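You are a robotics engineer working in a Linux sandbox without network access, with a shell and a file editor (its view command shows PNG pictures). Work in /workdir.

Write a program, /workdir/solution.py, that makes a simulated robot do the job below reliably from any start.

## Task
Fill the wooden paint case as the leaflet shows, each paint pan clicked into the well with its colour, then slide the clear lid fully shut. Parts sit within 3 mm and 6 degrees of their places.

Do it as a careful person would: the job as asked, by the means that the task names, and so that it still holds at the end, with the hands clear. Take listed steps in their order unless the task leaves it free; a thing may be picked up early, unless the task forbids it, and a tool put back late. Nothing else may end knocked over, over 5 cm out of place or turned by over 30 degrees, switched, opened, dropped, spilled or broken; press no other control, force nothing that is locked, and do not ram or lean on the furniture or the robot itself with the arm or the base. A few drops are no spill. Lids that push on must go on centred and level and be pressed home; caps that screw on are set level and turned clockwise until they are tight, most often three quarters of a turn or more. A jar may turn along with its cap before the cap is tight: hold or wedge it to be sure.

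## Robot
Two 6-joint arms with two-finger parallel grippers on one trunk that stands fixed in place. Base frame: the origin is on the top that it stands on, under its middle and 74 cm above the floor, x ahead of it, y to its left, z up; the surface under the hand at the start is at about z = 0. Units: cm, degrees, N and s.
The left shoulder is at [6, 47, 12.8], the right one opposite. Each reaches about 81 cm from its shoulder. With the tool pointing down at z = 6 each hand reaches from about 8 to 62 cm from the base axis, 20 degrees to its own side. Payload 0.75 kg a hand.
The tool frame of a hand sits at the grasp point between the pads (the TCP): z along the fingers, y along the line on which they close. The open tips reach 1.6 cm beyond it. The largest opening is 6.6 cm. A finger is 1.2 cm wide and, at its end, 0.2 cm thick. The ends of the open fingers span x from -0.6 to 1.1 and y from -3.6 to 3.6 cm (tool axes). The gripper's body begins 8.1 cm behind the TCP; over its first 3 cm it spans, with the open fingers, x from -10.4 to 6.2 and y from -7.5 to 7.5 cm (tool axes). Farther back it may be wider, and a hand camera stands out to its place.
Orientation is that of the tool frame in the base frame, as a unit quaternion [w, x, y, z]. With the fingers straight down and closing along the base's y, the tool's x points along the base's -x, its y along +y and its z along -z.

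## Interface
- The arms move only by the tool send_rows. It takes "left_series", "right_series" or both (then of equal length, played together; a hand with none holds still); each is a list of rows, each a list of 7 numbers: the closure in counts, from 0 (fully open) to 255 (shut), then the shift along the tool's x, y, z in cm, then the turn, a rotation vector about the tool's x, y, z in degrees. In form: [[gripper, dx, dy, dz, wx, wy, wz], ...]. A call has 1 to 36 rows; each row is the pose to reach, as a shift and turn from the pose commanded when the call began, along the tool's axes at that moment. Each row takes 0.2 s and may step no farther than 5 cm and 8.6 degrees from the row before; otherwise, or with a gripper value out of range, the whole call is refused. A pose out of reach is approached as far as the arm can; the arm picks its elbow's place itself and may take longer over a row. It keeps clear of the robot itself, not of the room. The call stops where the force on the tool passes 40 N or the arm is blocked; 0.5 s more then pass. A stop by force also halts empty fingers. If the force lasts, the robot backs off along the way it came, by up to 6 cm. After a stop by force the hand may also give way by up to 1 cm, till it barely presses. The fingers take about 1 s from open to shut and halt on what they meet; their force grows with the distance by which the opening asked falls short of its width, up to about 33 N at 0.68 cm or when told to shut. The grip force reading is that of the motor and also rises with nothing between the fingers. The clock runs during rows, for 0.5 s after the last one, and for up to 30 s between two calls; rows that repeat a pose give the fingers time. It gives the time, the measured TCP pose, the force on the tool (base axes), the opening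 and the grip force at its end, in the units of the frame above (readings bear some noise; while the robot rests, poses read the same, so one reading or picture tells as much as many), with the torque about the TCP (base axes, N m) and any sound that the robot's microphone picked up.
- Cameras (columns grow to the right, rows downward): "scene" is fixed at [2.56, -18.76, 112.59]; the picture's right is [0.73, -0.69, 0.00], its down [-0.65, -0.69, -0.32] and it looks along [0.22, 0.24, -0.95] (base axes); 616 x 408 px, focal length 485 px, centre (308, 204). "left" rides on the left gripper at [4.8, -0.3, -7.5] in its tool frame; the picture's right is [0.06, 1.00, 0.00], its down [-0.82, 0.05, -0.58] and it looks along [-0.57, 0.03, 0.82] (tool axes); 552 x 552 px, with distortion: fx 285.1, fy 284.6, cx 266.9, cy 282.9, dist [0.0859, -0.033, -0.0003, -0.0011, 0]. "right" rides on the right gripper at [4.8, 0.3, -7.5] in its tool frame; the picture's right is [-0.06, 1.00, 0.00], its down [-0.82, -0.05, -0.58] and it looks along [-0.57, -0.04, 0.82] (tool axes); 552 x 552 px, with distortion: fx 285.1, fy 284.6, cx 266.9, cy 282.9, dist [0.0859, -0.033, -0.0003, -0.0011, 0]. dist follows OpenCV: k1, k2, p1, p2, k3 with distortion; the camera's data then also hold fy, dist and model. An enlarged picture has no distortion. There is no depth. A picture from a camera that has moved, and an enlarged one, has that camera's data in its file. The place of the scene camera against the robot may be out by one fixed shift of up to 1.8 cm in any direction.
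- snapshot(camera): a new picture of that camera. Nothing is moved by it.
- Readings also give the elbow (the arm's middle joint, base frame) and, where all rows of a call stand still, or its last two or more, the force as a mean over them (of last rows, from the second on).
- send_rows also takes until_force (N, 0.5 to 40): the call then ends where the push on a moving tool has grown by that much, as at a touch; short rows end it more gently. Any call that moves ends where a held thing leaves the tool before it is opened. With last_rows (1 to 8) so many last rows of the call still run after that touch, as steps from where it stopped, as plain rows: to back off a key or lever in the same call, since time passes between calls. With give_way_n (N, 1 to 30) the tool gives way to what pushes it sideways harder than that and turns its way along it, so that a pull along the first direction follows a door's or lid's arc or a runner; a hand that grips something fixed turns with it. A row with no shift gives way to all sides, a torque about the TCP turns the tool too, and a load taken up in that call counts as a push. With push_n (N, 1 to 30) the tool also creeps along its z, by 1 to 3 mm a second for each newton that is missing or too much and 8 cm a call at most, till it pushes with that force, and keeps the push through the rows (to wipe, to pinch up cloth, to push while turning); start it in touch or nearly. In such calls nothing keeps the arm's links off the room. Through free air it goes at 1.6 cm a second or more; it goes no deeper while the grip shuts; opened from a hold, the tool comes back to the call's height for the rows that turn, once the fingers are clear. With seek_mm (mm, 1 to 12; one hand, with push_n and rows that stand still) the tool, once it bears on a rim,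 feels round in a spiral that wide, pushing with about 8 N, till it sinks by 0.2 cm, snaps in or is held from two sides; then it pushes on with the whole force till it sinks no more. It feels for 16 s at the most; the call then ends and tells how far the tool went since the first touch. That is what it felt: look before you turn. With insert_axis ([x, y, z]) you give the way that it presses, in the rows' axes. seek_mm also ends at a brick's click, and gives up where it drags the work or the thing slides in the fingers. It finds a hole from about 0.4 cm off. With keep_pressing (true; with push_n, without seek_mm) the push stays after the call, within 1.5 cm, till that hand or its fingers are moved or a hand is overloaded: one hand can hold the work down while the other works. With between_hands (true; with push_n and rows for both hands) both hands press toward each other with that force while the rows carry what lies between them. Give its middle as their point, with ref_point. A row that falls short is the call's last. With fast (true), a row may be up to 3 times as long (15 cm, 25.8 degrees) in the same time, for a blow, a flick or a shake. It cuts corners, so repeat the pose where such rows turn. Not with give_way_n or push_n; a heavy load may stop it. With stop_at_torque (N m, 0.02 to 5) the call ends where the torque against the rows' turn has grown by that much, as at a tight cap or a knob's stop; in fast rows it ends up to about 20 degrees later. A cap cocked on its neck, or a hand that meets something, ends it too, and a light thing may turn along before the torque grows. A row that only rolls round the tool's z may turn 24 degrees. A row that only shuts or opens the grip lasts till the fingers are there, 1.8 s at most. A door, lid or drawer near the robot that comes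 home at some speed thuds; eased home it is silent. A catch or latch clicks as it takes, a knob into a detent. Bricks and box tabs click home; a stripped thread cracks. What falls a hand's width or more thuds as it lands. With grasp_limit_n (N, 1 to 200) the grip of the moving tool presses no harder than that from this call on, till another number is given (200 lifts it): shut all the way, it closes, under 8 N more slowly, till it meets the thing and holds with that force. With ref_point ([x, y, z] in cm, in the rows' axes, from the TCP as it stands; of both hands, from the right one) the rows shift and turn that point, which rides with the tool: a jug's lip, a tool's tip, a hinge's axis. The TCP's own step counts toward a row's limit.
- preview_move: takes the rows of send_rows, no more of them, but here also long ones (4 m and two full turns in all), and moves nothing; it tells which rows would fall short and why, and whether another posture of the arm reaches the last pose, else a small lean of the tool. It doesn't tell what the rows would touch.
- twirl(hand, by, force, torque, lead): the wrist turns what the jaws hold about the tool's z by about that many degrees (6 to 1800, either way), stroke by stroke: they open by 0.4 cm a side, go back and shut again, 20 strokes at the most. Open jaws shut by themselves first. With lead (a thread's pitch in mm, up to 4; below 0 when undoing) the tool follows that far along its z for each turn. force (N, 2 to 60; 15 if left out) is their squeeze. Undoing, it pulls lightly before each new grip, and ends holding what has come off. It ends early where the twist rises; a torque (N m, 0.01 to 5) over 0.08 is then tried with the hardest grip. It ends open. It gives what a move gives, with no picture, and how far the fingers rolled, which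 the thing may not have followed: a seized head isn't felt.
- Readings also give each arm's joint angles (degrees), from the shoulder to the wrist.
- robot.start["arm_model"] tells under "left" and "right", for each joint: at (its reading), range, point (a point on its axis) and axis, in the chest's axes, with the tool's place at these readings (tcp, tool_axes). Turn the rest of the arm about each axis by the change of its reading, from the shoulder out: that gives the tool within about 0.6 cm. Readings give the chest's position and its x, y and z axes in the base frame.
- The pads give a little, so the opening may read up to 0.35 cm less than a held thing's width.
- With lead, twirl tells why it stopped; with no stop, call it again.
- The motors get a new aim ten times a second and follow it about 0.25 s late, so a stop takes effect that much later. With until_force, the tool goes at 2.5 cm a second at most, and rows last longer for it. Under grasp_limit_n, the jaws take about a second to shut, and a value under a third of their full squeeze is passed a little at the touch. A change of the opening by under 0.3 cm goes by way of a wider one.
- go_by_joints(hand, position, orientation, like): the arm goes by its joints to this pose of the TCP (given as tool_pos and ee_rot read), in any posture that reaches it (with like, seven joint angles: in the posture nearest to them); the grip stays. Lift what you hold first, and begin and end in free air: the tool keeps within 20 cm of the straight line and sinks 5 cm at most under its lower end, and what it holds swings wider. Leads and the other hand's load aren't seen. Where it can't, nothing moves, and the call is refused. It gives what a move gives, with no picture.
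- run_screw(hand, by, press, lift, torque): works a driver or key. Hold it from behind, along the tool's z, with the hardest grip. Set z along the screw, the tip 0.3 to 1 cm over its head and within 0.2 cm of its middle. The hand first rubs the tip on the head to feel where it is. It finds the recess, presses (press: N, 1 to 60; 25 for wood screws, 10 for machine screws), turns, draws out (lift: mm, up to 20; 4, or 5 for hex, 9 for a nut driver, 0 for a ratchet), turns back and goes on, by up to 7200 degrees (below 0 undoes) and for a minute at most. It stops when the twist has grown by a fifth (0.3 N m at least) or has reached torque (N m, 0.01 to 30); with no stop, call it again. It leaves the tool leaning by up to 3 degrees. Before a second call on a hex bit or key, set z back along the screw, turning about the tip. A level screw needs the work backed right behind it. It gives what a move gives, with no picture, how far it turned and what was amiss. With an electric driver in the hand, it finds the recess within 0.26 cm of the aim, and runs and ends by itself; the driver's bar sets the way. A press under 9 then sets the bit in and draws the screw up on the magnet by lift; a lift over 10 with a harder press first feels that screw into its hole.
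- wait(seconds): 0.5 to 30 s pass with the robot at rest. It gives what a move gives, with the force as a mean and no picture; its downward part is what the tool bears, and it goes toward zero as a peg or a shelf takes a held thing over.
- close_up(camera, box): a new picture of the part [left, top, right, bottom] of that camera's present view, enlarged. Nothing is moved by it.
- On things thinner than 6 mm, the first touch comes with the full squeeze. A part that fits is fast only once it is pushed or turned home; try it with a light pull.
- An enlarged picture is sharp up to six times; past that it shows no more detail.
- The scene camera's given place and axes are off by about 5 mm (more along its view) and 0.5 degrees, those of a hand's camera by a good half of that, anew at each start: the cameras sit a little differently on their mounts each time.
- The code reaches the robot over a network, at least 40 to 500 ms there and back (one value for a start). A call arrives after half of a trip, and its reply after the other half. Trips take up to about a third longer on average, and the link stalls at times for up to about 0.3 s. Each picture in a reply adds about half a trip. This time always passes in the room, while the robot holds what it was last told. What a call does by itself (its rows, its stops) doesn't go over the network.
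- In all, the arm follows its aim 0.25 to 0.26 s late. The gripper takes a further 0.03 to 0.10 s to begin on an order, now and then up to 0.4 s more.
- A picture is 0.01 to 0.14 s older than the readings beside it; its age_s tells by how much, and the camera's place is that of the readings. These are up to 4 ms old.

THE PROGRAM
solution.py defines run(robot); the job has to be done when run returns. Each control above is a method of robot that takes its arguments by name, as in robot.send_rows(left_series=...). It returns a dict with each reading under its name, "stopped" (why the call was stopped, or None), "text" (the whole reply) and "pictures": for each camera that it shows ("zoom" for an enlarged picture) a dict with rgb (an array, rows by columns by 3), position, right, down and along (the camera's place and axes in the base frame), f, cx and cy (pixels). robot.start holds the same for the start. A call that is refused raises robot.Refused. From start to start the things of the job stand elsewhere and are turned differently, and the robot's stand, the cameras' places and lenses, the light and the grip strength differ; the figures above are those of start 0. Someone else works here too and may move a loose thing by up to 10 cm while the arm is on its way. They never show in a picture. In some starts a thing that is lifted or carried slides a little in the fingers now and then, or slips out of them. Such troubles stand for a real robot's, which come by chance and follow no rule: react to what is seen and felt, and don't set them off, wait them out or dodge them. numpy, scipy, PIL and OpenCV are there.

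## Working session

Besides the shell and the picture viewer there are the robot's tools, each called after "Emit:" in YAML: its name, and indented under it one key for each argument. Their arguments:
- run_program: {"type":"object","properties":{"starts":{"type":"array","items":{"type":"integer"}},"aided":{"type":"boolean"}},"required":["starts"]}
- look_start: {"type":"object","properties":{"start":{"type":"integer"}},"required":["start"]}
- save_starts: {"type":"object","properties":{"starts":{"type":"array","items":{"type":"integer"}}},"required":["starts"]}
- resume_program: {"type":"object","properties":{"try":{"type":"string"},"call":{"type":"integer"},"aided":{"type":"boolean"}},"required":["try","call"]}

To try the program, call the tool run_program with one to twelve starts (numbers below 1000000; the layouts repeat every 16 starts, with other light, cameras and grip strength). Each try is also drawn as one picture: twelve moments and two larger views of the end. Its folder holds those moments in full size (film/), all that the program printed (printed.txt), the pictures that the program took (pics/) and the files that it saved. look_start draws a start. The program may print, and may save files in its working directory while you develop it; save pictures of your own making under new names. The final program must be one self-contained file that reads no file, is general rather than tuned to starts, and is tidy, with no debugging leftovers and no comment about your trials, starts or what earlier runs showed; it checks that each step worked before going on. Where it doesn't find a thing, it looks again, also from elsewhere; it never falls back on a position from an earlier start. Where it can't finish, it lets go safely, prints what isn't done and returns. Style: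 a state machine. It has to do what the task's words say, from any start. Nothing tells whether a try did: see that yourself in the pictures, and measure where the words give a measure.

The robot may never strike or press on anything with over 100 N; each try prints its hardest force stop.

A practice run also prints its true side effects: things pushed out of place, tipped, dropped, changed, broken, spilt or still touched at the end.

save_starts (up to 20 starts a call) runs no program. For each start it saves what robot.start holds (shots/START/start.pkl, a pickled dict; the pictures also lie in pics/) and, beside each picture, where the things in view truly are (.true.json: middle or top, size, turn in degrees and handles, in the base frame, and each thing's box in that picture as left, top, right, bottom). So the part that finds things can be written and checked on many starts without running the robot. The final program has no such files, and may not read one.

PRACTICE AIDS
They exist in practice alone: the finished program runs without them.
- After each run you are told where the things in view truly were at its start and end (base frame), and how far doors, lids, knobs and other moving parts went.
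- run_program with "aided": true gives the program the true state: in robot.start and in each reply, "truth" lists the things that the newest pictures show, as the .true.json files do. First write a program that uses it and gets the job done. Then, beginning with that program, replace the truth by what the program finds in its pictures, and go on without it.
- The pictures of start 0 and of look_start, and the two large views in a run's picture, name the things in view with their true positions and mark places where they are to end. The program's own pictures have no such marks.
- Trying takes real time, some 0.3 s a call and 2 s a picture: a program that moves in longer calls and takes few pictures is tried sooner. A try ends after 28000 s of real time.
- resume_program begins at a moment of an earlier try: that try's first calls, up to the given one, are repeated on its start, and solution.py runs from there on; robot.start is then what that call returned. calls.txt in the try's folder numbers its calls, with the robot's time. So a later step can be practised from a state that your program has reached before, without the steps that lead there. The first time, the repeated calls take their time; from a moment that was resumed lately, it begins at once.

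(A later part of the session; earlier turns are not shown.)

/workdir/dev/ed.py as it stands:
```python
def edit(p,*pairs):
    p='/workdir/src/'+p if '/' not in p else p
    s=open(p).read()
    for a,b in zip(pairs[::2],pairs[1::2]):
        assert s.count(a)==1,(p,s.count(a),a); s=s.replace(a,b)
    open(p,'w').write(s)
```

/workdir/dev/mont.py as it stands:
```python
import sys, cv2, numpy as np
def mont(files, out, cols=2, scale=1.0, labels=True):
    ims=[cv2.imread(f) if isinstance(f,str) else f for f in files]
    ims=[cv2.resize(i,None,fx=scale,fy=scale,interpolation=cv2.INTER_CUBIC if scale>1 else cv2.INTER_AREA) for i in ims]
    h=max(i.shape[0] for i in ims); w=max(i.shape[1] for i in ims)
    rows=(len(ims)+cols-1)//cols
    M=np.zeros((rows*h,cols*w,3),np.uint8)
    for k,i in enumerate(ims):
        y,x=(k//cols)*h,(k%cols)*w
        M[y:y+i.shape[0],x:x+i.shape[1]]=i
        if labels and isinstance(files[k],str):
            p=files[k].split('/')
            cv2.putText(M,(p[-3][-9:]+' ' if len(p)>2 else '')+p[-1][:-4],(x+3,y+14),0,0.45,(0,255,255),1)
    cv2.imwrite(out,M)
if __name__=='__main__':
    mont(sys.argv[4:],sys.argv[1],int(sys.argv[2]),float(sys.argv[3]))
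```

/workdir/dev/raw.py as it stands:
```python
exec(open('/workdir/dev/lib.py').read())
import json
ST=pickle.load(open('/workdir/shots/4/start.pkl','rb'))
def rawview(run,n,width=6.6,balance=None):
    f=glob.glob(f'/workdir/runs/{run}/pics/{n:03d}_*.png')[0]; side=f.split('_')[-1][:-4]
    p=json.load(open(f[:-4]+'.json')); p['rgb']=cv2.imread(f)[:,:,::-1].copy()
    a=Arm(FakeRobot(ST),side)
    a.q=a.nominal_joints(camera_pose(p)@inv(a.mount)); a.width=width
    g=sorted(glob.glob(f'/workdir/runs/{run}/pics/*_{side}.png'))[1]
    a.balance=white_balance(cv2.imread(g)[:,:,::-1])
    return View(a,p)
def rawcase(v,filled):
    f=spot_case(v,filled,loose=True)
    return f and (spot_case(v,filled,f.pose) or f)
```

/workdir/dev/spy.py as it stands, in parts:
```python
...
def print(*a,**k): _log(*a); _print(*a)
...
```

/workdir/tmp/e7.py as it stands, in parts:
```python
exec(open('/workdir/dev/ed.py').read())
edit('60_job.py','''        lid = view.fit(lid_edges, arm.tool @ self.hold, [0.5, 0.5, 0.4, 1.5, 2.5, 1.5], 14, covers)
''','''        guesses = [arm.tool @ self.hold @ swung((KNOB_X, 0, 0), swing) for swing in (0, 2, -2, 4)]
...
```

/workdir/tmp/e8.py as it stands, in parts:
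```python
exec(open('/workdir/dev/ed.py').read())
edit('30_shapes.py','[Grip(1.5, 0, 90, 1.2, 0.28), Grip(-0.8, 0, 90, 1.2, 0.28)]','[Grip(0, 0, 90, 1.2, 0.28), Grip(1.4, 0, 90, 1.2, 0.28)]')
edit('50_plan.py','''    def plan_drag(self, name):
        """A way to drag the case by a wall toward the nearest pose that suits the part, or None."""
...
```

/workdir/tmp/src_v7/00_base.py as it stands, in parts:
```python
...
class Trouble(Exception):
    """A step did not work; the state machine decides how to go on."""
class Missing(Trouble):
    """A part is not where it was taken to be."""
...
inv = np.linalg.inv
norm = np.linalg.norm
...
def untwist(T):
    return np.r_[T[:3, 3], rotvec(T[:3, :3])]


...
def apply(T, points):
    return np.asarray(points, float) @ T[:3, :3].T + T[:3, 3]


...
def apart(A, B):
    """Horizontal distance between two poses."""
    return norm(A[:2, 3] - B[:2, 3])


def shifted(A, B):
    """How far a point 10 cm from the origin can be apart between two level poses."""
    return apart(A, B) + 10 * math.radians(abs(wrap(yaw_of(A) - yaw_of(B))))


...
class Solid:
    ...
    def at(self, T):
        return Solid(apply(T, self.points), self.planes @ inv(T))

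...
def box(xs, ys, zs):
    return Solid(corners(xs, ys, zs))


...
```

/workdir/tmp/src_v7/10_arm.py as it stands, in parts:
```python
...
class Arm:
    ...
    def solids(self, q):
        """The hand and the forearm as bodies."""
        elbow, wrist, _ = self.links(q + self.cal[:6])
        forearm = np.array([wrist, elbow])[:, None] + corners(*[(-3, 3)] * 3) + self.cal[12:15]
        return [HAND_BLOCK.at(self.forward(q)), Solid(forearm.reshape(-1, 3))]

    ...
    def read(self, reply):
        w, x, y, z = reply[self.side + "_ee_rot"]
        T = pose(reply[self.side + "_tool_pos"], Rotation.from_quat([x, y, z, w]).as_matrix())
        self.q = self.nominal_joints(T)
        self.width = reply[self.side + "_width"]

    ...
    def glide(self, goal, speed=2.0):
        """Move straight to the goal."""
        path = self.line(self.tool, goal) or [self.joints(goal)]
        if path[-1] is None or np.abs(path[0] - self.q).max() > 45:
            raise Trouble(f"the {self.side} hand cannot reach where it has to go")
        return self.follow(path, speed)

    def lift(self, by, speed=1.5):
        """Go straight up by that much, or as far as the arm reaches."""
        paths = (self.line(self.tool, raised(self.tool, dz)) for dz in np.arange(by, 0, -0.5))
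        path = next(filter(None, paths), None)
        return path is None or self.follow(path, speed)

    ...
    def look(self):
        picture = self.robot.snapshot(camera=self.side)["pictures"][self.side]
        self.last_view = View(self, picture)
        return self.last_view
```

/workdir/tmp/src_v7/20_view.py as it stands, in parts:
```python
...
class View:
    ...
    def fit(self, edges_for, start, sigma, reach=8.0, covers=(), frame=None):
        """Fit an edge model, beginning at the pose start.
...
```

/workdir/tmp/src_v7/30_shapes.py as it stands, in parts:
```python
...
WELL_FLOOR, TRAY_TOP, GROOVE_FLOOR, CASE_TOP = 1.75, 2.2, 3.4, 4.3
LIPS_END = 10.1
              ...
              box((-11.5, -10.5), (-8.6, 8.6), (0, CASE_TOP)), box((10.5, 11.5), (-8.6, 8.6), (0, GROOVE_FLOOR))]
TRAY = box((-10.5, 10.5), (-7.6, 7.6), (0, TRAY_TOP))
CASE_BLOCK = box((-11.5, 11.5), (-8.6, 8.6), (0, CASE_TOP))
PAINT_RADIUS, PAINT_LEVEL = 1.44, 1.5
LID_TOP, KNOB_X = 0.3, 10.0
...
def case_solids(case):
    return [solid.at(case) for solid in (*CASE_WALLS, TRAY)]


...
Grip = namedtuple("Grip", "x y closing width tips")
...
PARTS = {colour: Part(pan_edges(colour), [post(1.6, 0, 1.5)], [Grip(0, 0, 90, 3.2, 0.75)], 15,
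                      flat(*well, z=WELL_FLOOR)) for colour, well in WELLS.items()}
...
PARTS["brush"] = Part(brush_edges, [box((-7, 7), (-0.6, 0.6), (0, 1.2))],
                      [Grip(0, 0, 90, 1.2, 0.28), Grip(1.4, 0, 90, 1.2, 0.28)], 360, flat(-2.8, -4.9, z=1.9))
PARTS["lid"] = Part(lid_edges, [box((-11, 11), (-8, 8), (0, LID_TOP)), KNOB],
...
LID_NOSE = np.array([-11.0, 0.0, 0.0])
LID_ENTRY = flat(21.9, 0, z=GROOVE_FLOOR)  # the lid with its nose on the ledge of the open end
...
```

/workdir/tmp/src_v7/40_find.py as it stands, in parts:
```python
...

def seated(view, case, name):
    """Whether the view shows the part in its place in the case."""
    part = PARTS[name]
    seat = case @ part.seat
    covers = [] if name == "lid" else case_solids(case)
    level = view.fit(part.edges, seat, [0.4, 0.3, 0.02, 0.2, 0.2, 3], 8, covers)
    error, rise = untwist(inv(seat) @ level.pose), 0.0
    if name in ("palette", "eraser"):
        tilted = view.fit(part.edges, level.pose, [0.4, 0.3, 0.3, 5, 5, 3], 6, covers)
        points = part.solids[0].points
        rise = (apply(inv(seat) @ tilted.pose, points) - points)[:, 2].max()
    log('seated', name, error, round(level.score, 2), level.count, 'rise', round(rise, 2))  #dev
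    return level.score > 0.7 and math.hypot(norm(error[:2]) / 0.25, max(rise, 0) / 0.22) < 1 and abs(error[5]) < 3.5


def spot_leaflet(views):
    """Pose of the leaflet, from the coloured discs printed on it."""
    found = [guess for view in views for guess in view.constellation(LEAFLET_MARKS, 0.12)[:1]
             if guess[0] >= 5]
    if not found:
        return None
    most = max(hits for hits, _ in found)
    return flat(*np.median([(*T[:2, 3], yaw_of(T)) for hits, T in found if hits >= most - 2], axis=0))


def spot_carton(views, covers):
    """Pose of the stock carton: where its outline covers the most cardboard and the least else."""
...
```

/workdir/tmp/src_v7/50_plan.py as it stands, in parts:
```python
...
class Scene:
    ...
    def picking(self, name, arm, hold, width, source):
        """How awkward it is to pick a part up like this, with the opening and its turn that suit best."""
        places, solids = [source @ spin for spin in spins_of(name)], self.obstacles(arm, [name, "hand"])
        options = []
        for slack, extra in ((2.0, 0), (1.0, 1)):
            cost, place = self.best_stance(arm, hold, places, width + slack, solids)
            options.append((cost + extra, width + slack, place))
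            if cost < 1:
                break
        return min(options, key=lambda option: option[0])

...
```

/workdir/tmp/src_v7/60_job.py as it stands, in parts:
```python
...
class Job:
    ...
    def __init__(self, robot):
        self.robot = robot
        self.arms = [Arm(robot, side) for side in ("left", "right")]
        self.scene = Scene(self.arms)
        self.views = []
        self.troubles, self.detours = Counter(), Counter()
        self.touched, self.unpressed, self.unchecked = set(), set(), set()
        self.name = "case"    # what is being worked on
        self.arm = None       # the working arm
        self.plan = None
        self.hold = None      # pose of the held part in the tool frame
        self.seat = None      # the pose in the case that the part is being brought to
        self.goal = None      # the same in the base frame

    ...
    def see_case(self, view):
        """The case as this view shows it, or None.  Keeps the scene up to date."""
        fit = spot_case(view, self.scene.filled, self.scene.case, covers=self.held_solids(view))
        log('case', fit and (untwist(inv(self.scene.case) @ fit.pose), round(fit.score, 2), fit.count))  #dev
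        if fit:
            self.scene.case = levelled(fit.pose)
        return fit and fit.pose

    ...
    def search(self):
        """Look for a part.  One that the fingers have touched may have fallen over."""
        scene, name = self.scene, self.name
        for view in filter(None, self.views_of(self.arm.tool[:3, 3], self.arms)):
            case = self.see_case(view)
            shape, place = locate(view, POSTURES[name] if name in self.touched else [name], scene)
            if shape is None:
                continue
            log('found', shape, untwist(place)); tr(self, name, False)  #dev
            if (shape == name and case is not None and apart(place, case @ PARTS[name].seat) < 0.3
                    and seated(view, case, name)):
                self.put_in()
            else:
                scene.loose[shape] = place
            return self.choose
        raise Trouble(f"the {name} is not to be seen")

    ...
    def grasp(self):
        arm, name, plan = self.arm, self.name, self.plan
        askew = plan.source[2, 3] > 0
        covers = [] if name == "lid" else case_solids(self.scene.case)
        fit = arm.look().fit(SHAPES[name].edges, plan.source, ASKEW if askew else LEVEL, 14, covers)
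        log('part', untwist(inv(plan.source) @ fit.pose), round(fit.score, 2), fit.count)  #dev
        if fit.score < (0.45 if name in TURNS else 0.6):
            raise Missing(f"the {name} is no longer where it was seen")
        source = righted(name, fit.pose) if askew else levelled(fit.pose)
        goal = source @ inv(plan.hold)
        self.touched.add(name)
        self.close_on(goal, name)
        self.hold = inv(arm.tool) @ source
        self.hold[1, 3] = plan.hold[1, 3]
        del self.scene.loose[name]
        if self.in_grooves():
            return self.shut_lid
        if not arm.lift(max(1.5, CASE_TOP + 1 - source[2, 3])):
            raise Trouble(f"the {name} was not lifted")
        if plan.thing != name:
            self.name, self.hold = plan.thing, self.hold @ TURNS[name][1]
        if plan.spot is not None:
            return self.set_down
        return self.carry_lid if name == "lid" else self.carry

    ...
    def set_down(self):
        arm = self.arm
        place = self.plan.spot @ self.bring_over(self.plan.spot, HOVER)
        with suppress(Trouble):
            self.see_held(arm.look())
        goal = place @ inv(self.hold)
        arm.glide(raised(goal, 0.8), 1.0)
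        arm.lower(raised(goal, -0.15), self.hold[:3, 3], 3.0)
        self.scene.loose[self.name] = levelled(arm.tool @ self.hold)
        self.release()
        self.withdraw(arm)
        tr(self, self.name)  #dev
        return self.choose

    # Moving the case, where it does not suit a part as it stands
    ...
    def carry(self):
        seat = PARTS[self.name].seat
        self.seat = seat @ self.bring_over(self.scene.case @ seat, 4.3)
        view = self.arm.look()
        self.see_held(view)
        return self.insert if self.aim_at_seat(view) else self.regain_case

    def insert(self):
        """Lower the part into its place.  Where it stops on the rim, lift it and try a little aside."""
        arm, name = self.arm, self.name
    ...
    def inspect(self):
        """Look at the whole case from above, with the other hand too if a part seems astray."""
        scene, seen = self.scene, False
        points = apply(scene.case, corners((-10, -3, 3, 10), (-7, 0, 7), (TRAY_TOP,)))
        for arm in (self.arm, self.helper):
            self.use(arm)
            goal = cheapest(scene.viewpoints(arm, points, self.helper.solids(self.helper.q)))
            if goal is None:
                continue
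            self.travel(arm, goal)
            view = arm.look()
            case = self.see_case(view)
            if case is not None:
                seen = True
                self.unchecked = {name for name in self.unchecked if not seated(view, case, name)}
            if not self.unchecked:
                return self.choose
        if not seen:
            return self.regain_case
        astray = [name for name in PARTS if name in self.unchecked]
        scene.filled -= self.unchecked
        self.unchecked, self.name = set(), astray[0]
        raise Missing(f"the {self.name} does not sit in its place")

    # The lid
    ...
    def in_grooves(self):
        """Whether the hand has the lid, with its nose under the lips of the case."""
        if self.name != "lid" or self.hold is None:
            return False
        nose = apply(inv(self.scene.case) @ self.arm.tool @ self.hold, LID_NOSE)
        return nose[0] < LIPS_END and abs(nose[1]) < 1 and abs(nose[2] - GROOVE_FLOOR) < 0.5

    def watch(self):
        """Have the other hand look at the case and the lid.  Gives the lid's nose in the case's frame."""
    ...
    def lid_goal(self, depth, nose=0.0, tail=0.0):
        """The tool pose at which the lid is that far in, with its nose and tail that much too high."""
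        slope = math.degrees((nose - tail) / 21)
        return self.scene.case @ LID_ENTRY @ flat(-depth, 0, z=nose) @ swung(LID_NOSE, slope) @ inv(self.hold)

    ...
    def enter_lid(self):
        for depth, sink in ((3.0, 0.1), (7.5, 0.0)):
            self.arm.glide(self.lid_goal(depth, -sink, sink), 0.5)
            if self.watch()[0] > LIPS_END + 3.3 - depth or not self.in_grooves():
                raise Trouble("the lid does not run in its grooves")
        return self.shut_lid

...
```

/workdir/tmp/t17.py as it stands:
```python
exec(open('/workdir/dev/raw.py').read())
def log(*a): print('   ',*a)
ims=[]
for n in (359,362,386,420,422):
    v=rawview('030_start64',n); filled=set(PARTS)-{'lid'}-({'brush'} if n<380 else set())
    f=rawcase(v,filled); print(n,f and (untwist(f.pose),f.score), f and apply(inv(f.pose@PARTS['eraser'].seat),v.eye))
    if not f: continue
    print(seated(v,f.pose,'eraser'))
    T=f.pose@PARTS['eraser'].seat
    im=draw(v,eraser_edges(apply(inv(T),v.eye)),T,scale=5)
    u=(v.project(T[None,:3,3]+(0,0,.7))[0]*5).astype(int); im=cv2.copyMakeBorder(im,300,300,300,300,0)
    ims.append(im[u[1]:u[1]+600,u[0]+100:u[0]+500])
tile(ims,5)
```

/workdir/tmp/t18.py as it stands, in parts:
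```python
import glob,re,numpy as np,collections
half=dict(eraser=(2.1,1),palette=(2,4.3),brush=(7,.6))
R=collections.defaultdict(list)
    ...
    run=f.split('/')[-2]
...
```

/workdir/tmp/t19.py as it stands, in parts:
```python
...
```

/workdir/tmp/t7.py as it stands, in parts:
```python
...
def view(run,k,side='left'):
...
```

```bash
cd /workdir && python3 tmp/t18.py 2>&1 | cut -c1-220; python3 tmp/t17.py 2>&1 | cut -c1-200
```

```text
== pan 638 [0.02 0.03 0.04] [0. 0. 0.] [0.8485 1.     1.    ] [32. 48. 48.]
   0.01 0.0 0.75 36 020_start19 340/185 [-0.01  0.01  0.  ] (['-0.08', '-0.01', '2.5'], '0', '[1.7, 3.2]')
   0.01 0.0 0.69 33 028_start52 430/330 [0.01 0.01 0.  ] (['-0.', '-0.', '2.5'], '0', '[1.7, 3.2]')
   0.0 0.0 0.58 28 031_start65 168/99 [ 0. -0.  0.] (['-0.08', '0.05', '2.5'], '0', '[1.7, 3.2]')
   0.03 0.0 0.67 32 031_start65 171/101 [-0.03 -0.01  0.  ] (['-0.08', '0.05', '2.5'], '0', '[1.7, 3.2]')
   0.04 0.0 0.75 36 031_start65 541/348 [-0.03  0.04 -0.  ] (['0.01', '0.02', '2.5'], '0', '[1.7, 3.2]')
== palette 109 [0.07 0.11 0.14] [0.     0.032  0.4092] [0.7048 0.844  0.98  ] [115. 124. 168.]
   0.17 0.5 0.59 105 020_start20 363/272 [-0.15  0.06  0.21] (['0.', '0.1', '2.7'], '7', '[1.7, 3.7]')
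   0.06 0.45 0.92 166 020_start20 368/274 [0.01 0.05 0.18] (['0.', '0.1', '2.7'], '7', '[1.7, 3.7]')
   0.06 0.28 0.76 124 020_start20 380/278 [-0.01  0.06  0.06] (['0.', '0.1', '2.7'], '7', '[1.7, 3.7]')
   0.11 0.51 0.7 115 020_start20 408/290 [0.03 0.1  0.22] (['0.', '0.1', '2.7'], '7', '[1.7, 3.7]')
   0.37 0.49 0.76 135 022_start36 776/519 [ 0.26 -0.02 -1.44] (['0.1', '-0.', '2.7'], '7', '[1.7, 3.7]')
   0.15 0.12 0.86 143 028_start52 430/330 [ 0.06 -0.13  0.45] (['0.', '-0.', '2.5'], '0', '[1.7, 3.2]')
   0.05 -0.05 0.78 124 029_start17 625/410 [-0.04  0.04 -0.13] (['-0.03', '-0.02', '2.5'], '0', '[1.7, 3.2]')
   0.15 -0.09 0.99 165 029_start29 540/393 [ 0.02 -0.14 -0.25] (['0.05', '0.04', '2.5'], '0', '[1.7, 3.2]')
== eraser 103 [0.08 0.1  0.12] [0.   0.1  0.19] [0.9  0.95 1.  ] [18. 21. 39.]
   0.24 0.19 1.0 40 022_start38 436/334 [-0.06  0.19  1.34] (['0.14', '0.14', '3.'], '0', '[2.2, 3.7]')
   0.05 0.32 0.9 36 022_start38 442/336 [ 0.04 -0.03  0.32] (['0.14', '0.14', '3.'], '0', '[2.2, 3.7]')
   0.44 0.09 1.0 39 022_start38 453/340 [0.43 0.22 0.36] (['0.14', '0.14', '3.'], '0', '[2.2, 3.7]')
   0.26 0.4 0.9 36 022_start38 476/352 [0.03 0.23 0.81] (['0.14', '0.14', '3.'], '0', '[2.2, 3.7]')
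   0.0 0.0 0.0 0 028_start53 411/320 [-0.  0. -0.] (['0.', '0.', '2.5'], '0', '[1.7, 3.2]')
   0.07 0.2 1.0 57 029_start17 652/426 [ 0.03  0.07 -0.01] (['0.03', '0.03', '2.5'], '0', '[1.7, 3.2]')
   0.07 0.19 1.0 57 029_start17 696/458 [ 0.04  0.07 -0.13] (['0.03', '0.03', '2.5'], '0', '[1.7, 3.2]')
   0.07 0.19 1.0 58 031_start68 411/318 [-0.07  0.06  0.21] (['-0.1', '0.1', '2.5'], '0', '[1.7, 3.2]')
== brush 94 [0.11 0.29 0.79] [0. 0. 0.] [0.7995 0.87   0.97  ] [ 78.79 102.95 127.  ]
   0.23 0.0 0.95 126 020_start16 604/527 [ 0.23 -0.01  0.18] (['0.19', '-0.05', '2.5'], '0', '[2.0, 3.1]')
   0.22 0.0 0.96 129 028_start45 461/359 [ 0.07 -0.15  0.59] (['0.04', '-0.', '2.5'], '0', '[2.0, 3.1]')
   0.61 0.0 0.89 76 028_start45 499/378 [ 0.61 -0.06  0.12] (['0.04', '-0.', '2.5'], '0', '[2.0, 3.1]')
   0.24 0.0 0.82 108 028_start45 716/531 [ 0.17 -0.17  0.57] (['0.14', '-0.02', '2.5'], '0', '[2.0, 3.1]')
   0.78 0.0 0.93 126 028_start49 617/381 [ 0.78 -0.11 -0.1 ] (['0.01', '-0.05', '2.5'], '0', '[2.0, 3.1]')
   0.88 0.0 1.0 118 028_start49 626/384 [ 0.88 -0.11  0.02] (['0.01', '-0.05', '2.5'], '0', '[2.0, 3.1]')
   0.23 0.0 1.0 118 028_start51 455/322 [0.23 0.09 0.18] (['0.17', '0.11', '2.5'], '0', '[2.0, 3.1]')
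   0.24 0.0 0.96 130 028_start51 459/324 [0.24 0.09 0.43] (['0.17', '0.11', '2.5'], '0', '[2.0, 3.1]')
   0.69 0.0 0.91 104 029_start17 540/363 [ 0.69 -0.14  0.04] (['0.02', '-0.11', '2.6'], '9', '[1.9, 3.2]')
   0.67 0.0 0.66 89 029_start17 548/366 [ 0.67 -0.08 -0.18] (['0.02', '-0.11', '2.6'], '9', '[1.9, 3.2]')
   0.32 0.0 0.97 126 029_start46 662/468 [-0.32 -0.08 -0.05] (['-0.42', '-0.06', '2.5'], '36', '[1.7, 3.4]')
   0.39 0.0 0.96 129 029_start46 665/470 [-0.39 -0.09 -0.06] (['-0.42', '-0.06', '2.5'], '36', '[1.7, 3.4]')
   0.28 0.0 0.97 131 029_start46 677/474 [-0.28 -0.13 -0.32] (['-0.42', '-0.06', '2.5'], '36', '[1.7, 3.4]')
   0.81 0.0 0.96 129 029_start49 597/360 [ 0.81 -0.1  -0.11] (['-0.09', '-0.05', '2.5'], '0', '[2.0, 3.1]')
   0.84 0.0 1.0 117 029_start49 606/363 [ 0.84 -0.1   0.02] (['-0.09', '-0.05', '2.5'], '0', '[2.0, 3.1]')
   0.29 0.0 0.96 130 031_start62 511/391 [-0.29 -0.03 -0.02] (['-0.23', '-0.01', '2.5'], '0', '[2.0, 3.1]')
== lid 37 [0.06 0.09 0.3 ] [0. 0. 0.] [0.3036 0.606  0.94  ] [138.44 207.4  359.  ]
   0.31 0.0 0.31 141 022_start33 927/617 [-0.04 -0.31 -0.  ] (['14.77', '-0.74', '3.9'], '14', '[0.0, 7.8]')
   0.66 0.0 0.3 137 022_start33 935/620 [-0.66 -0.43 -0.04] (['14.77', '-0.74', '3.9'], '14', '[0.0, 7.8]')
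   0.07 0.0 0.68 224 029_start17 751/498 [-0.02  0.07 -0.1 ] (['0.08', '0.07', '4.5'], '0', '[3.4, 5.5]')
   0.07 0.0 0.79 359 031_start68 588/429 [-0.02  0.07  0.1 ] (['-0.05', '0.1', '4.5'], '0', '[3.4, 5.5]')
359 (array([36.68, 21.59,  0.85,  4.88,  1.82, 87.29]), np.float64(0.8340080971659919)) [ 6.42 -0.   13.87]
    seated eraser [-0.3  -0.07  0.01 -0.    0.01  0.27] 0.93 54 rise 0.4
False
362 (array([37.2 , 22.72,  0.8 ,  4.95,  0.36, 88.35]), np.float64(0.8646517739816032)) [-8.08 10.81 27.27]
    seated eraser [ 0.04 -0.19 -0.    0.    0.01  2.73] 0.97 37 rise 0.05
True
386 (array([37.21, 22.72,  0.77,  5.1 ,  0.4 , 88.3 ]), np.float64(0.8654434250764526)) [-8.11 10.81 27.13]
    seated eraser [ 0.05 -0.21  0.    0.    0.01  2.7 ] 0.97 37 rise 0.07
True
420 (array([36.98, 20.35, -0.42,  0.71,  0.8 , 87.94]), np.float64(0.9449225473321858)) [-11.04  14.49  22.9 ]
    seated eraser [ 0.03 -0.26  0.    0.    0.02  3.73] 0.95 37 rise 0.09
False
422 (array([36.98, 20.35, -0.42,  0.71,  0.77, 87.97]), np.float64(0.9604130808950087)) [-11.01  14.48  22.92]
    seated eraser [ 0.03 -0.25  0.    0.    0.02  3.93] 0.97 38 rise 0.09
False
```

```bash
cd /workdir && cat > tmp/t20.py <<'E'
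import glob,re,numpy as np
np.set_printoptions(suppress=True,precision=2,linewidth=200)
R=[]
for f in sorted(glob.glob('/workdir/runs/0*/log.txt')):
    run=f.split('/')[-2]
    if int(run[:3])<20: continue
    on=False
    for l in open(f):
        if 'STATE' in l:
            on='enter_lid' in l; k=0
        if not on: continue
        if 'watch case' in l:
            m=re.search(r'array\(\[(.*?)\]',l); c=np.array(m[1].replace(',',' ').split(),float) if m else None
        if ' nose [' in l:
            n=np.array(re.search(r'\[(.*?)\]',l)[1].split(),float)
            R.append((run,k,c[[0,1,5]],n-(10.9-(3,7.5)[k],0,3.4))); k+=1
for k in (0,1):
    a=np.array([np.r_[r[2],r[3]] for r in R if r[1]==k]); print(k,len(a)); print(np.percentile(a,[0,5,50,95,100],axis=0))
for r in R:
    if np.abs(r[2][:2]).max()>.2 or abs(r[3][0])>.7 or abs(r[2][2])>1: print(r)
E
python3 tmp/t20.py
```

```text
0 37
[[-0.06 -0.04 -0.44 -0.11 -0.11 -0.43]
 [-0.06 -0.03 -0.08 -0.   -0.1  -0.02]
 [-0.04 -0.01 -0.01  0.09  0.05  0.03]
 [-0.01  0.03  0.08  0.55  0.09  0.11]
 [ 0.03  0.05  0.17  1.46  0.1   0.17]]
1 35
[[-0.07 -0.03 -0.09 -0.25 -0.11 -0.3 ]
 [-0.06 -0.03 -0.08  0.01 -0.08  0.02]
 [-0.04 -0.01  0.01  0.09  0.05  0.08]
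 [-0.01  0.01  0.09  0.25  0.09  0.17]
 [ 0.02  0.02  0.52  2.46  0.2   0.21]]
('022_start32', 1, array([0.02, 0.  , 0.52]), array([ 2.46, -0.08,  0.21]))
('022_start33', 0, array([-0.04,  0.01, -0.01]), array([1.41, 0.02, 0.13]))
('022_start33', 0, array([-0.06, -0.  , -0.  ]), array([1.46, 0.04, 0.05]))
```

```bash
cd /workdir && grep -n -A22 "STATE enter_lid" runs/022_start32/log.txt | cut -c1-230 | head -50; echo; grep -n -A8 "STATE enter_lid" runs/022_start33/log.txt | cut -c1-230 | head -40
```

```text
518:694/524 STATE enter_lid lid
519-696/526 watch case (array([-0.06,  0.01, -0.06, -0.17,  0.84, -0.44]), np.float64(0.89), 273) lid [ 0.02  0.   -0.09  0.16 -0.05  0.19] 0.76 300
520-696/526    nose [ 8.24 -0.    3.57] knob [29.23  0.12  4.05] [ 0.   -1.32  0.34]
521-696/527    truth lid [18.75 -0.06  4.5 ] yaw 0.0 tilt 0 [3.4, 5.5] case [37.6, 20.8, 2.2] 89.0 0
522-699/529 watch case (array([ 0.02,  0.  , -0.05,  0.06,  0.07,  0.52]), np.float64(0.91), 259) lid [-0.03  0.19 -0.13  0.14  2.52 -0.81] 0.78 323
523-699/529    nose [ 5.86 -0.08  3.61] knob [26.85 -0.23  3.12] [-0.    1.34 -0.4 ]
524-699/530    truth lid [16.36 -0.21  4.3 ] yaw 0.0 tilt 2 [2.9, 5.6] case [37.6, 20.8, 2.2] 89.0 0
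525-699/530 STATE shut_lid lid
526-713/535    truth lid [-0.05 -0.09  4.5 ] yaw 0.0 tilt 0 [3.4, 5.5] case [37.6, 20.8, 2.2] 89.0 0
527-717/538 STATE choose lid
528-717/538 STATE inspect lid
529-719/540 case (array([ 0.05, -0.01, -0.  ,  0.06, -0.  , -0.11]), np.float64(0.77), 436)
530-719/540 seated lid [ 0.01 -0.13 -0.03 -0.09 -0.19 -0.04] 0.94 395 rise 0.0
531-719/540 STATE choose lid
532-719/540 STATE finish lid
533-The case is filled and its lid is shut.

492:744/505 STATE enter_lid lid
493-747/507 watch case (array([-0.04,  0.01, -0.05,  0.02,  0.26, -0.01]), np.float64(0.94), 238) lid [-0.09 -0.14 -0.06 -0.22  1.17  0.69] 0.9 374
494-747/507    nose [9.31 0.02 3.53] knob [30.31  0.44  3.44] [-0.    0.25  1.13]
495-747/508    truth lid [19.78  0.19  4.5 ] yaw 1.0 tilt 0 [3.4, 5.6] case [29.0, -0.3, 2.2] -66.0 0
496-750/510 watch case None lid [-0.01 -0.27  0.03 -1.02  1.15  1.48] 0.9 366
497-Trouble: the case and the lid are not seen where they should be.
498-750/510 STATE recover lid
499-761/515 STATE regain_case lid
500-765/517 case None
--
519:798/538 STATE enter_lid lid
520-801/540 watch case (array([-0.06, -0.  , -0.03,  0.03,  0.26, -0.  ]), np.float64(0.92), 231) lid [-0.09 -0.06  0.05  0.02  1.55  0.28] 0.92 380
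521-801/540    nose [9.36 0.04 3.45] knob [30.36  0.27  3.36] [-0.21  0.23  0.61]
522-801/541    truth lid [19.77  0.3   4.4 ] yaw 1.0 tilt 0 [3.2, 5.6] case [27.7, 3.8, 2.2] -70.0 0
523-804/543 watch case None lid [-0.04 -0.21  0.18 -0.63  2.08  1.36] 0.89 359
524-Trouble: the case and the lid are not seen where they should be.
525-804/543 STATE recover lid
526-815/548 STATE put_aside lid
527-815/548 STATE set_down lid
--
571:903/601 STATE enter_lid lid
572-905/603 watch case (array([-0.04, -0.  , -0.05,  0.17, -0.01, -0.04]), np.float64(0.9), 451) lid [-0.3  -0.04 -0.05  0.62 -0.19 -0.1 ] 0.85 187
573-905/603    nose [7.79 0.1  2.97] knob [28.78 -0.02  3.4 ] [ 0.6  -1.16 -0.34]
574-905/604    truth lid [18.4  -0.87  5.8 ] yaw -1.0 tilt 1 [4.5, 7.1] case [26.6, 7.7, 2.2] -72.0 0
575-908/606 watch case (array([-0.03, -0.01, -0.04,  0.16,  0.01, -0.01]), np.float64(0.88), 437) lid [-0.39  0.01  0.02  0.56 -0.7  -0.44] 0.76 196
576-908/606    nose [3.15 0.2  3.1 ] knob [24.15 -0.    3.45] [ 0.64 -0.97 -0.56]
577-908/607    truth lid [14.23 -0.77  5.9 ] yaw 0.0 tilt 1 [4.6, 7.1] case [26.6, 7.7, 2.2] -72.0 0
578-908/607 STATE shut_lid lid
579-921/612    truth lid [14.77 -0.74  3.9 ] yaw 0.0 tilt 14 [0.0, 7.8] case [26.6, 7.7, 2.2] -72.0 0
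--
621:1024/661 STATE enter_lid lid
622-1027/663 watch case (array([-0.05, -0.  , -0.08,  0.08,  0.28,  0.01]), np.float64(0.9), 232) lid [-0.05  0.03 -0.11  0.2   0.91  0.13] 0.91 332
623-1027/663    nose [7.93 0.06 3.41] knob [28.93  0.01  3.42] [ 0.03 -0.01 -0.12]
624-1027/664    truth lid [18.46 -0.05  4.4 ] yaw 0.0 tilt 0 [3.3, 5.5] case [26.6, 7.7, 2.2] -72.0 0
625-1030/666 watch case (array([-0.06, -0.  , -0.1 ,  0.13,  0.35,  0.05]), np.float64(0.88), 222) lid [-0.05 -0.01 -0.17  0.15  0.6   0.18] 0.91 346
626-1030/666    nose [3.46 0.06 3.46] knob [24.46  0.07  3.37] [-0.06  0.26  0.02]
627-1030/667    truth lid [13.94 -0.05  4.4 ] yaw 0.0 tilt 0 [3.3, 5.6] case [26.6, 7.7, 2.2] -72.0 0
628-1030/667 STATE shut_lid lid
629-1042/672    truth lid [-0.01  0.07  4.5 ] yaw 0.0 tilt 0 [3.4, 5.5] case [26.6, 7.7, 2.2] -72.0 0
```

```bash
cd /workdir && python3 tmp/t19.py 2>&1 | cut -c1-200; cat dev/lib.py
```

```text
020_start16 513 left pitch 0 dir 1.0 part [ 0.23 -0.06] held [ 0.01  0.   -0.77] along 0.01 seated 0.18 truth 0.19 miss [0.03 0.17]
020_start18 437 left pitch 0 dir -1.0 part [ 0.15 -0.14] held [ 0.01  0.11 -0.51] along -0.01 seated 0.04 truth 0.06 miss [-0.01  0.03]
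020_start20 426 right pitch 12 dir 1.0 part [-0.02 -0.08] held [ 0.1   0.09 -0.29] along 0.1 seated 0.03 truth 0.1 miss [-0.02 -0.04]
020_start21 327 left pitch 0 dir -1.0 part [ 0.05 -0.08] held [-0.01 -0.02  0.03] along 0.01 seated -0.07 truth -0.07 miss [0.07 0.03]
020_start22 308 right pitch 12 dir 1.0 part [ 0.36 -0.09] held [0.08 0.   0.47] along 0.08 seated 0.02 truth 0.13 miss [-0.02 -0.03]
020_start25 332 left pitch 0 dir 1.0 part [-0.07 -0.06] held [ 0.03  0.05 -1.52] along 0.03 seated -0.2 truth -0.16 miss [0.  0.1]
020_start27 333 left pitch 0 dir 1.0 part [ 0.07 -0.07] held [0.02 0.19 3.25] along 0.02 seated 0.0 truth 0.02 miss [ 0.   -0.01]
020_start30 353 right pitch 0 dir 1.0 part [-0.12 -0.08] held [ 0.   -0.01  0.83] along 0.0 seated 0.02 truth 0.03 miss [0.05 0.04]
022_start32 450 left pitch 0 dir 1.0 part [ 0.17 -0.08] held [-0.01  0.04 -0.79] along -0.01 seated 0.02 truth -0.02 miss [ 0.07 -0.04]
022_start33 425 right pitch 0 dir 1.0 part [-0.26 -0.1 ] held [0.01 0.14 0.24] along 0.01 seated -0.03 truth -0.08 miss [-0.01 -0.1 ]
022_start35 381 left pitch -12 dir -1.0 part [ 0.1  -0.05] held [-0.03 -0.01 -0.05] along 0.03 seated -0.05 truth -0.13 miss [-0.01  0.06]
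022_start36 642 right pitch 12 dir 1.0 part [-0.02 -0.08] held [ 0.04 -0.03 -0.26] along 0.04 seated -0.08 truth -0.0 miss [0.04 0.07]
022_start37 369 left pitch 0 dir -1.0 part [ 0.02 -0.07] held [-0.04 -0.16  0.79] along 0.04 seated 0.0 truth -0.0 miss [ 0.01 -0.01]
022_start38 451 left pitch 0 dir 1.0 part [-0.01 -0.12] held [-0.02  0.29 -1.18] along -0.02 seated 0.01 truth 0.08 miss [-0.03  0.01]
028_start43 338 left pitch 0 dir 1.0 part [-0.06 -0.08] held [ 0.07  0.19 -1.31] along 0.07 seated -0.06 truth 0.01 miss [ 0.08 -0.07]
028_start44 326 right pitch 12 dir 1.0 part [ 0.02 -0.1 ] held [-0.01  0.14  3.19] along -0.01 seated -0.05 truth -0.03 miss [0.04 0.  ]
028_start45 348 left pitch 0 dir -1.0 part [ 0.11 -0.12] held [-0.01  0.15 -1.07] along 0.01 seated 0.08 truth 0.04 miss [ 0.05 -0.06]
028_start45 503 left pitch -12 dir -1.0 part [-0.15 -0.26] held [ 0.03  0.02 -1.67] along -0.03 seated 0.16 truth 0.14 miss [ 0.08 -0.1 ]
028_start46 375 right pitch 0 dir 1.0 part [ 0.02 -0.08] held [ 0.01 -0.05  1.23] along 0.01 seated 0.07 truth 0.15 miss [ 0.03 -0.04]
028_start47 357 left pitch 0 dir -1.0 part [ 0.18 -0.14] held [-0.06 -0.02  0.71] along 0.06 seated 0.04 truth 0.09 miss [ 0.09 -0.05]
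028_start49 350 right pitch 0 dir 1.0 part [ 0.03 -0.09] held [-0.03  0.16 -0.93] along -0.03 seated -0.01 truth 0.01 miss [-0.03 -0.1 ]
028_start51 304 left pitch 0 dir -1.0 part [ 0.12 -0.07] held [-0.05 -0.06  0.04] along 0.05 seated 0.23 truth 0.17 miss [ 0.07 -0.24]
028_start52 320 right pitch 12 dir 1.0 part [-0.02 -0.09] held [ 0.   -0.11  1.15] along 0.0 seated -0.12 truth -0.1 miss [-0.1   0.07]
028_start53 310 left pitch 0 dir -1.0 part [ 0.09 -0.07] held [ 0.03 -0.09  0.38] along -0.03 seated -0.12 truth -0.1 miss [0.01 0.14]
029_start17 332 right pitch 0 dir 1.0 part [-0.06 -0.1 ] held [ 0.02  0.21 -0.53] along 0.02 seated -0.03 truth 0.02 miss [-0.01 -0.03]
029_start17 438 left pitch -12 dir 1.0 part [-0.22 -0.02] held [ 0.22 -0.07 -2.54] along 0.22 seated -0.09 truth -0.06 miss [ 0.09 -0.06]
029_start29 436 left pitch 0 dir -1.0 part [ 0.14 -0.11] held [ 0.    0.24 -1.1 ] along -0.0 seated -0.02 truth -0.15 miss [-0.1   0.03]
029_start31 325 left pitch 0 dir -1.0 part [ 0.07 -0.1 ] held [-0.1   0.04  0.5 ] along 0.1 seated -0.06 truth -0.01 miss [-0.    0.08]
029_start44 319 left pitch 0 dir -1.0 part [ 0.13 -0.08] held [-0.06 -0.07  0.51] along 0.06 seated 0.04 truth -0.0 miss [ 0.02 -0.01]
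029_start45 392 left pitch 0 dir -1.0 part [ 0.06 -0.11] held [-0.02  0.1  -0.07] along 0.02 seated 0.04 truth -0.02 miss [ 0.09 -0.02]
029_start46 444 right pitch 0 dir 1.0 part [ 0.14 -0.08] held [ 0.28 -0.14 -1.53] along 0.28 seated -0.32 truth -0.42 miss [0.09 0.04]
029_start46 510 left pitch 12 dir -1.0 part [-0.03 -0.06] held [-0.05 -0.13  0.16] along 0.05 seated -0.03 truth -0.1 miss [-0.05 -0.  ]
029_start49 330 right pitch 0 dir 1.0 part [ 0.08 -0.1 ] held [ 0.03  0.13 -1.65] along 0.03 seated -0.04 truth -0.09 miss [0.03 0.05]
029_start49 418 left pitch 12 dir -1.0 part [-0.02 -0.08] held [-0.02 -0.11  0.37] along 0.02 seated 0.07 truth 0.07 miss [-0.01 -0.06]
029_start50 341 left pitch 0 dir -1.0 part [ 0.02 -0.1 ] held [0.06 0.02 0.32] along -0.06 seated -0.11 truth -0.14 miss [ 0.1  -0.09]
031_start62 380 right pitch 0 dir 1.0 part [-0.03 -0.09] held [ 0.3  -0.09 -1.44] along 0.3 seated -0.21 truth -0.23 miss [-0.04 -0.03]
031_start64 315 left pitch 0 dir 1.0 part [ 0.08 -0.08] held [ 0.21 -0.1  -1.36] along 0.21 seated -0.2 truth -0.22 miss [-0.1  -0.02]
031_start65 318 right pitch 0 dir 1.0 part [-0.06 -0.08] held [ 0.01  0.13 -1.38] along 0.01 seated -0.08 truth -0.16 miss [ 0.05 -0.  ]
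031_start68 359 left pitch 0 dir 1.0 part [-0.16 -0.06] held [ 0.24 -0.14 -2.25] along 0.24 seated -0.1 truth -0.1 miss [ 0.06 -0.09]
import sys,glob,pickle,time
exec(''.join(open(f).read() for f in sorted(glob.glob('/workdir/src/*.py'))))
np.set_printoptions(suppress=True,linewidth=220,precision=2)
sys.path.insert(0,'/workdir/dev')
from mont import mont
class FakeRobot:
    def __init__(s,start): s.start=start
def draw(view,edges,T,img=None,col=(0,255,0),scale=1,covers=(),allpts=False):
    if img is None:
        img=cv2.resize((np.clip(view.rgb*view.gains,0,1)*255).astype(np.uint8)[:,:,::-1].copy(),None,fx=scale,fy=scale,interpolation=cv2.INTER_CUBIC)
    P=apply(T,edges[:,:3]); 
    if not allpts: P=P[view.sees(P,covers)]
    for u in (view.project(P)+.5)*scale-.5:
        if np.abs(u).max()<5000: cv2.circle(img,(int(round(u[0])),int(round(u[1]))),1 if scale>1 else 0,col,-1)
    return img
def mkview(a,q,w,p):
    a.q=q; a.width=w; return View(a,p)
def table_balance(pics):
    r=[]
    for p in pics:
        px=p['rgb'][:240:3,::3].reshape(-1,3).astype(float); v=px.max(1); s=1-px.min(1)/np.maximum(v,1)
        k=(v>110)&(v<250)&(s<.38); r.append(px[k]/px[k][:,1:2])
    m=np.median(np.concatenate(r),0); return TABLE_TINT/m
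def allviews():
    D=pickle.load(open('/workdir/tmp/D.pkl','rb'))
    for st,d in D.items():
        L=d['L']; arms={s:Arm(FakeRobot(L['start']),s) for s in('left','right')}
        for s,a in arms.items(): a.cal=d['cal'][s]; a.balance=table_balance([x[4] for x in L['shots'] if x[0]==s and x[1]=='survey'])
        tr={n:flat(*(np.array(t['centre'][:2])+d['shift']),t['yaw']) for n,t in L['truth'].items()}
        for s,tag,q,w,p in L['shots']: yield st,tag,mkview(arms[s],q,w,p),tr
def rect(v,T,z,xr,yr,res=40,grid=True):
    xs=np.arange(xr[0],xr[1],1/res); ys=np.arange(yr[1],yr[0],-1/res); X,Y=np.meshgrid(xs,ys)
    uv=v.project(apply(T,np.c_[X.ravel(),Y.ravel(),np.full(X.size,z)])).astype(np.float32)
    im=(np.clip(cv2.remap(v.rgb*v.gains,uv[:,0].reshape(X.shape),uv[:,1].reshape(X.shape),cv2.INTER_CUBIC),0,1)*255).astype(np.uint8)[:,:,::-1].copy()
    if grid:
        for x in range(int(np.ceil(xr[0])),int(xr[1])+1):
            cv2.putText(im,str(x),(int((x-xr[0])*res)-6,12),0,.4,(0,0,255),1)
            for y in range(int(np.ceil(yr[0])),int(yr[1])+1): cv2.circle(im,(int((x-xr[0])*res),int((yr[1]-y)*res)),1,(0,0,255),-1)
        for y in range(int(np.ceil(yr[0])),int(yr[1])+1): cv2.putText(im,str(y),(0,int((yr[1]-y)*res)+4),0,.4,(0,0,255),1)
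    return im

LONG=dict(palette='mixing palette',brush='paint brush',eraser='eraser',lid='clear sliding lid',case='wooden paint case',leaflet='leaflet',carton='taped stock carton',**{c:c+' paint pan' for c in PAINT})
def picfile(run,k):
    calls=[int(l.split()[0]) for l in open(f'/workdir/runs/{run}/calls.txt') if 'snapshot' in l]
    files=sorted((f for f in glob.glob(f'/workdir/runs/{run}/pics/*.png') if '/000_' not in f),key=lambda f:int(f.split('/')[-1].split('_')[0]))
    return files[calls.index(k)-len(calls)]
class shots:
    def __init__(s,run):
        s.run=run; s.d={x['call']:x for x in pickle.load(open(f'/workdir/runs/{run}/log.pkl','rb'))['shots']}; s.st=pickle.load(open('/workdir/shots/4/start.pkl','rb'))
    def __iter__(s): return iter(s.d)
    def __getitem__(s,k):
        x=s.d[k]; a=Arm(FakeRobot(s.st),x['side']); a.cal=x['cal']; a.balance=x['balance']; a.mount=x['mount']; a.shoulder=x['shoulder']; a.last_view=None
        p=dict(x['picture'])
        if 'rgb' not in p: p['rgb']=cv2.imread(picfile(s.run,k))[:,:,::-1].copy()
        return mkview(a,x['q'],x['width'],p)
def log(*a): pass
def tile(ims,cols,path='/workdir/tmp/a.png',scale=1):
    ims=list(ims)+[np.zeros_like(ims[0])]*(-len(ims)%cols)
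    cv2.imwrite(path,cv2.resize(np.vstack([np.hstack(ims[i:i+cols]) for i in range(0,len(ims),cols)]),None,fx=scale,fy=scale,interpolation=cv2.INTER_AREA))
```

```bash
cd /workdir && cat > tmp/e1.py <<'E'
exec(open('/workdir/dev/ed.py').read())
edit('30_shapes.py',
'''TRAY = box((-10.5, 10.5), (-7.6, 7.6), (0, TRAY_TOP))
''','''TRAY = box((-10.5, 10.5), (-7.6, 7.6), (0, TRAY_TOP))
BRUSH_GUIDES = [box(xs, (-5.9, -3.9), (0, 2.6)) for xs in ((-6.2, -5.4), (-0.2, 0.6))]
''',
'[Grip(0, 0, 90, 1.2, 0.28), Grip(1.4, 0, 90, 1.2, 0.28)]','[Grip(1.4, 0, 90, 1.2, 0.28), Grip(0, 0, 90, 1.2, 0.28)]')
edit('50_plan.py',
'''        options = []
        for slack, extra in ((2.0, 0), (1.0, 1)):''',
'''        if name == "brush" and source[2, 3] > 0:
            solids += [solid.at(self.case) for solid in BRUSH_GUIDES]
        options = []
        for slack, extra in ((2.0, 0), (1.0, 1)):''')
s=open('/workdir/src/40_find.py').read()
a=s.index('def seated('); b=s.index('def spot_leaflet')
s=s[:a]+'''def seated(view, case, name):
    """Whether the part is in its place in the case, or None if the view does not tell."""
    part = PARTS[name]
    seat = case @ part.seat
    covers = [] if name == "lid" else case_solids(case)
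    level = view.fit(part.edges, seat, [0.4, 0.3, 0.02, 0.2, 0.2, 3], 8, covers)
    error = untwist(inv(seat) @ level.pose)
    log('seated', name, error, round(level.score, 2), level.count)  #dev
    if level.score < 0.7:
        return None
    if name not in ("palette", "eraser"):
        return bool(norm(error[:2]) < 0.25 and abs(error[5]) < 3.5)
    # These two fit their recesses closely: a corner that sticks out is caught on the rim.
    tilted, points = view.fit(part.edges, level.pose, [0.4, 0.3, 0.3, 5, 5, 3], 6, covers), part.solids[0].points
    aside, above = (apply(inv(seat) @ fit.pose, points) - points for fit in (level, tilted))
    log('   aside', np.abs(aside[:, :2]).max().round(2), 'above', above[:, 2].max().round(2))  #dev
    return bool(np.abs(aside[:, :2]).max() < 0.19 and above[:, 2].max() < 0.25)


def under_lips(case, lid):
    """Whether the lid has its nose in the grooves of the case."""
    x, y, z = apply(inv(case) @ lid, LID_NOSE)
    return x < LIPS_END and abs(y) < 1 and abs(z - GROOVE_FLOOR) < 0.6


'''+s[b:]
open('/workdir/src/40_find.py','w').write(s)
edit('60_job.py',
'''        self.touched, self.unpressed, self.unchecked = set(), set(), set()
''','''        self.touched, self.unpressed, self.unchecked, self.astray = set(), set(), set(), set()
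''',
'''            if (shape == name and case is not None and apart(place, case @ PARTS[name].seat) < 0.3
                    and seated(view, case, name)):
''','''            if (shape == name and name not in self.astray and case is not None
                    and apart(place, case @ PARTS[name].seat) < 0.3 and seated(view, case, name)):
''',
'''        if self.in_grooves():
            return self.shut_lid
        if not arm.lift(''','''        self.astray.discard(name)
        if name == "lid" and under_lips(self.scene.case, fit.pose):
            arm.lift(GROOVE_FLOOR - source[2, 3], 0.5)
            return self.shut_lid
        if not arm.lift(''',
'''        view = self.arm.look()
        case = self.see_case(view)
        tr(self, self.name)  #dev
        if case is not None and seated(view, case, self.name):
            self.unchecked.discard(self.name)
        if len(''','''        tr(self, self.name)  #dev
        self.judge(self.arm.look(), {self.name})
        if len(''',
'''            view = arm.look()
            case = self.see_case(view)
            if case is not None:
                seen = True
                self.unchecked = {name for name in self.unchecked if not seated(view, case, name)}
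            if not self.unchecked:
                return self.choose
        if not seen:
            return self.regain_case
        astray = [name for name in PARTS if name in self.unchecked]
        scene.filled -= self.unchecked
        self.unchecked, self.name = set(), astray[0]
        raise Missing(f"the {self.name} does not sit in its place")
''','''            seen |= self.judge(arm.look(), self.unchecked)
            if not self.unchecked:
                return self.choose
        if seen:
            self.strike_off(self.unchecked)
        return self.regain_case

    def judge(self, view, names):
        """Tick off those of the parts that the view shows in their places.  Tells whether it shows the case."""
        case = self.see_case(view)
        if case is None:
            return False
        verdicts = {name: seated(view, case, name) for name in names}
        self.unchecked = {name for name in self.unchecked if not verdicts.get(name)}
        astray = {name for name in names if verdicts[name] is False}
        if astray:
            self.astray |= astray
            self.strike_off(astray)
        return True

    def strike_off(self, names):
        """These parts are not in their places after all."""
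        self.name = next(name for name in PARTS if name in names)
        self.scene.filled, self.unchecked = self.scene.filled - names, self.unchecked - names
        raise Missing(f"the {self.name} does not sit in its place")
''',
'''        if self.name != "lid" or self.hold is None:
            return False
        nose = apply(inv(self.scene.case) @ self.arm.tool @ self.hold, LID_NOSE)
        return nose[0] < LIPS_END and abs(nose[1]) < 1 and abs(nose[2] - GROOVE_FLOOR) < 0.5
''','''        return self.name == "lid" and self.hold is not None and under_lips(self.scene.case, self.arm.tool @ self.hold)
''',
'''        for depth, sink in ((3.0, 0.1), (7.5, 0.0)):
            self.arm.glide(self.lid_goal(depth, -sink, sink), 0.5)
            if self.watch()[0] > LIPS_END + 3.3 - depth or not self.in_grooves():
                raise Trouble("the lid does not run in its grooves")
''','''        """Slide the lid past the first parts, and see that it neither lags nor takes the case along."""
        for depth, sink in ((3.0, 0.1), (7.5, 0.0)):
            case = self.scene.case
            self.arm.glide(self.lid_goal(depth, -sink, sink), 0.5)
            lag = self.watch()[0] - (apply(LID_ENTRY, LID_NOSE)[0] - depth)
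            if lag > 1.5 or shifted(case, self.scene.case) > 0.5 or not self.in_grooves():
                raise Trouble("the lid does not run in its grooves")
''')
E
python3 tmp/e1.py && python3 tmp/t17.py 2>&1 | cut -c1-200; grep -n "def watch" -B8 src/60_job.py | head -30; sed -n '/def recover/,/def give_up/p' src/60_job.py
```

```text
359 (array([36.68, 21.59,  0.85,  4.88,  1.82, 87.29]), np.float64(0.8340080971659919)) [ 6.42 -0.   13.87]
    seated eraser [-0.3  -0.07  0.01 -0.    0.01  0.27] 0.93 54
       aside 0.31 above 0.4
False
362 (array([37.2 , 22.72,  0.8 ,  4.95,  0.36, 88.35]), np.float64(0.8646517739816032)) [-8.08 10.81 27.27]
    seated eraser [ 0.04 -0.19 -0.    0.    0.01  2.73] 0.97 37
       aside 0.3 above 0.05
False
386 (array([37.21, 22.72,  0.77,  5.1 ,  0.4 , 88.3 ]), np.float64(0.8654434250764526)) [-8.11 10.81 27.13]
    seated eraser [ 0.05 -0.21  0.    0.    0.01  2.7 ] 0.97 37
       aside 0.31 above 0.07
False
420 (array([36.98, 20.35, -0.42,  0.71,  0.8 , 87.94]), np.float64(0.9449225473321858)) [-11.04  14.49  22.9 ]
    seated eraser [ 0.03 -0.26  0.    0.    0.02  3.73] 0.95 37
       aside 0.4 above 0.09
False
422 (array([36.98, 20.35, -0.42,  0.71,  0.77, 87.97]), np.float64(0.9604130808950087)) [-11.01  14.48  22.92]
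    seated eraser [ 0.03 -0.25  0.    0.    0.02  3.93] 0.97 38
       aside 0.39 above 0.09
False
481-    @property
482-    def helper(self):
483-        return self.scene.other(self.arm)
484-
485-    def in_grooves(self):
486-        """Whether the hand has the lid, with its nose under the lips of the case."""
487-        return self.name == "lid" and self.hold is not None and under_lips(self.scene.case, self.arm.tool @ self.hold)
488-
489:    def watch(self):
    def recover(self):
        """Get clear; then try again with the part as it is held, or begin afresh with it."""
        for arm in self.arms:
            arm.sync()
        if self.name == "case":
            return self.wake
        arm, scene = self.arm, self.scene
        if self.plan is not None:
            scene.failures[self.plan.thing, self.plan.arm.side, self.plan.pitch] += 1
        if self.hold is None or not self.holds_something():
            self.hold = self.plan = None
            self.withdraw(arm)
            return self.choose
        if self.in_grooves():
            arm.glide(self.lid_goal(-0.3, 0.1, 0.2), 0.6)
        arm.lift(max(0.5, CASE_TOP + 1.5 - (arm.tool @ self.hold)[2, 3]), 1.0)
        self.park(self.helper)
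        if self.troubles[self.name] % 2 and self.plan.spot is None:
            return self.regain_case if self.name == "lid" else self.carry
        return self.put_aside

    def put_aside(self):
        scene, name = self.scene, self.name
        if name == "lid":
            self.unchecked |= scene.filled
        for spot in scene.free_spots(name, self.arm.tool @ self.hold):
            if scene.placing_cost(name, self.arm, self.hold, self.plan.width, spot) < 2:
                self.plan = self.plan._replace(spot=spot)
                return self.set_down
        raise Trouble(f"there is no free spot for the {name}")

    def give_up(self):
```

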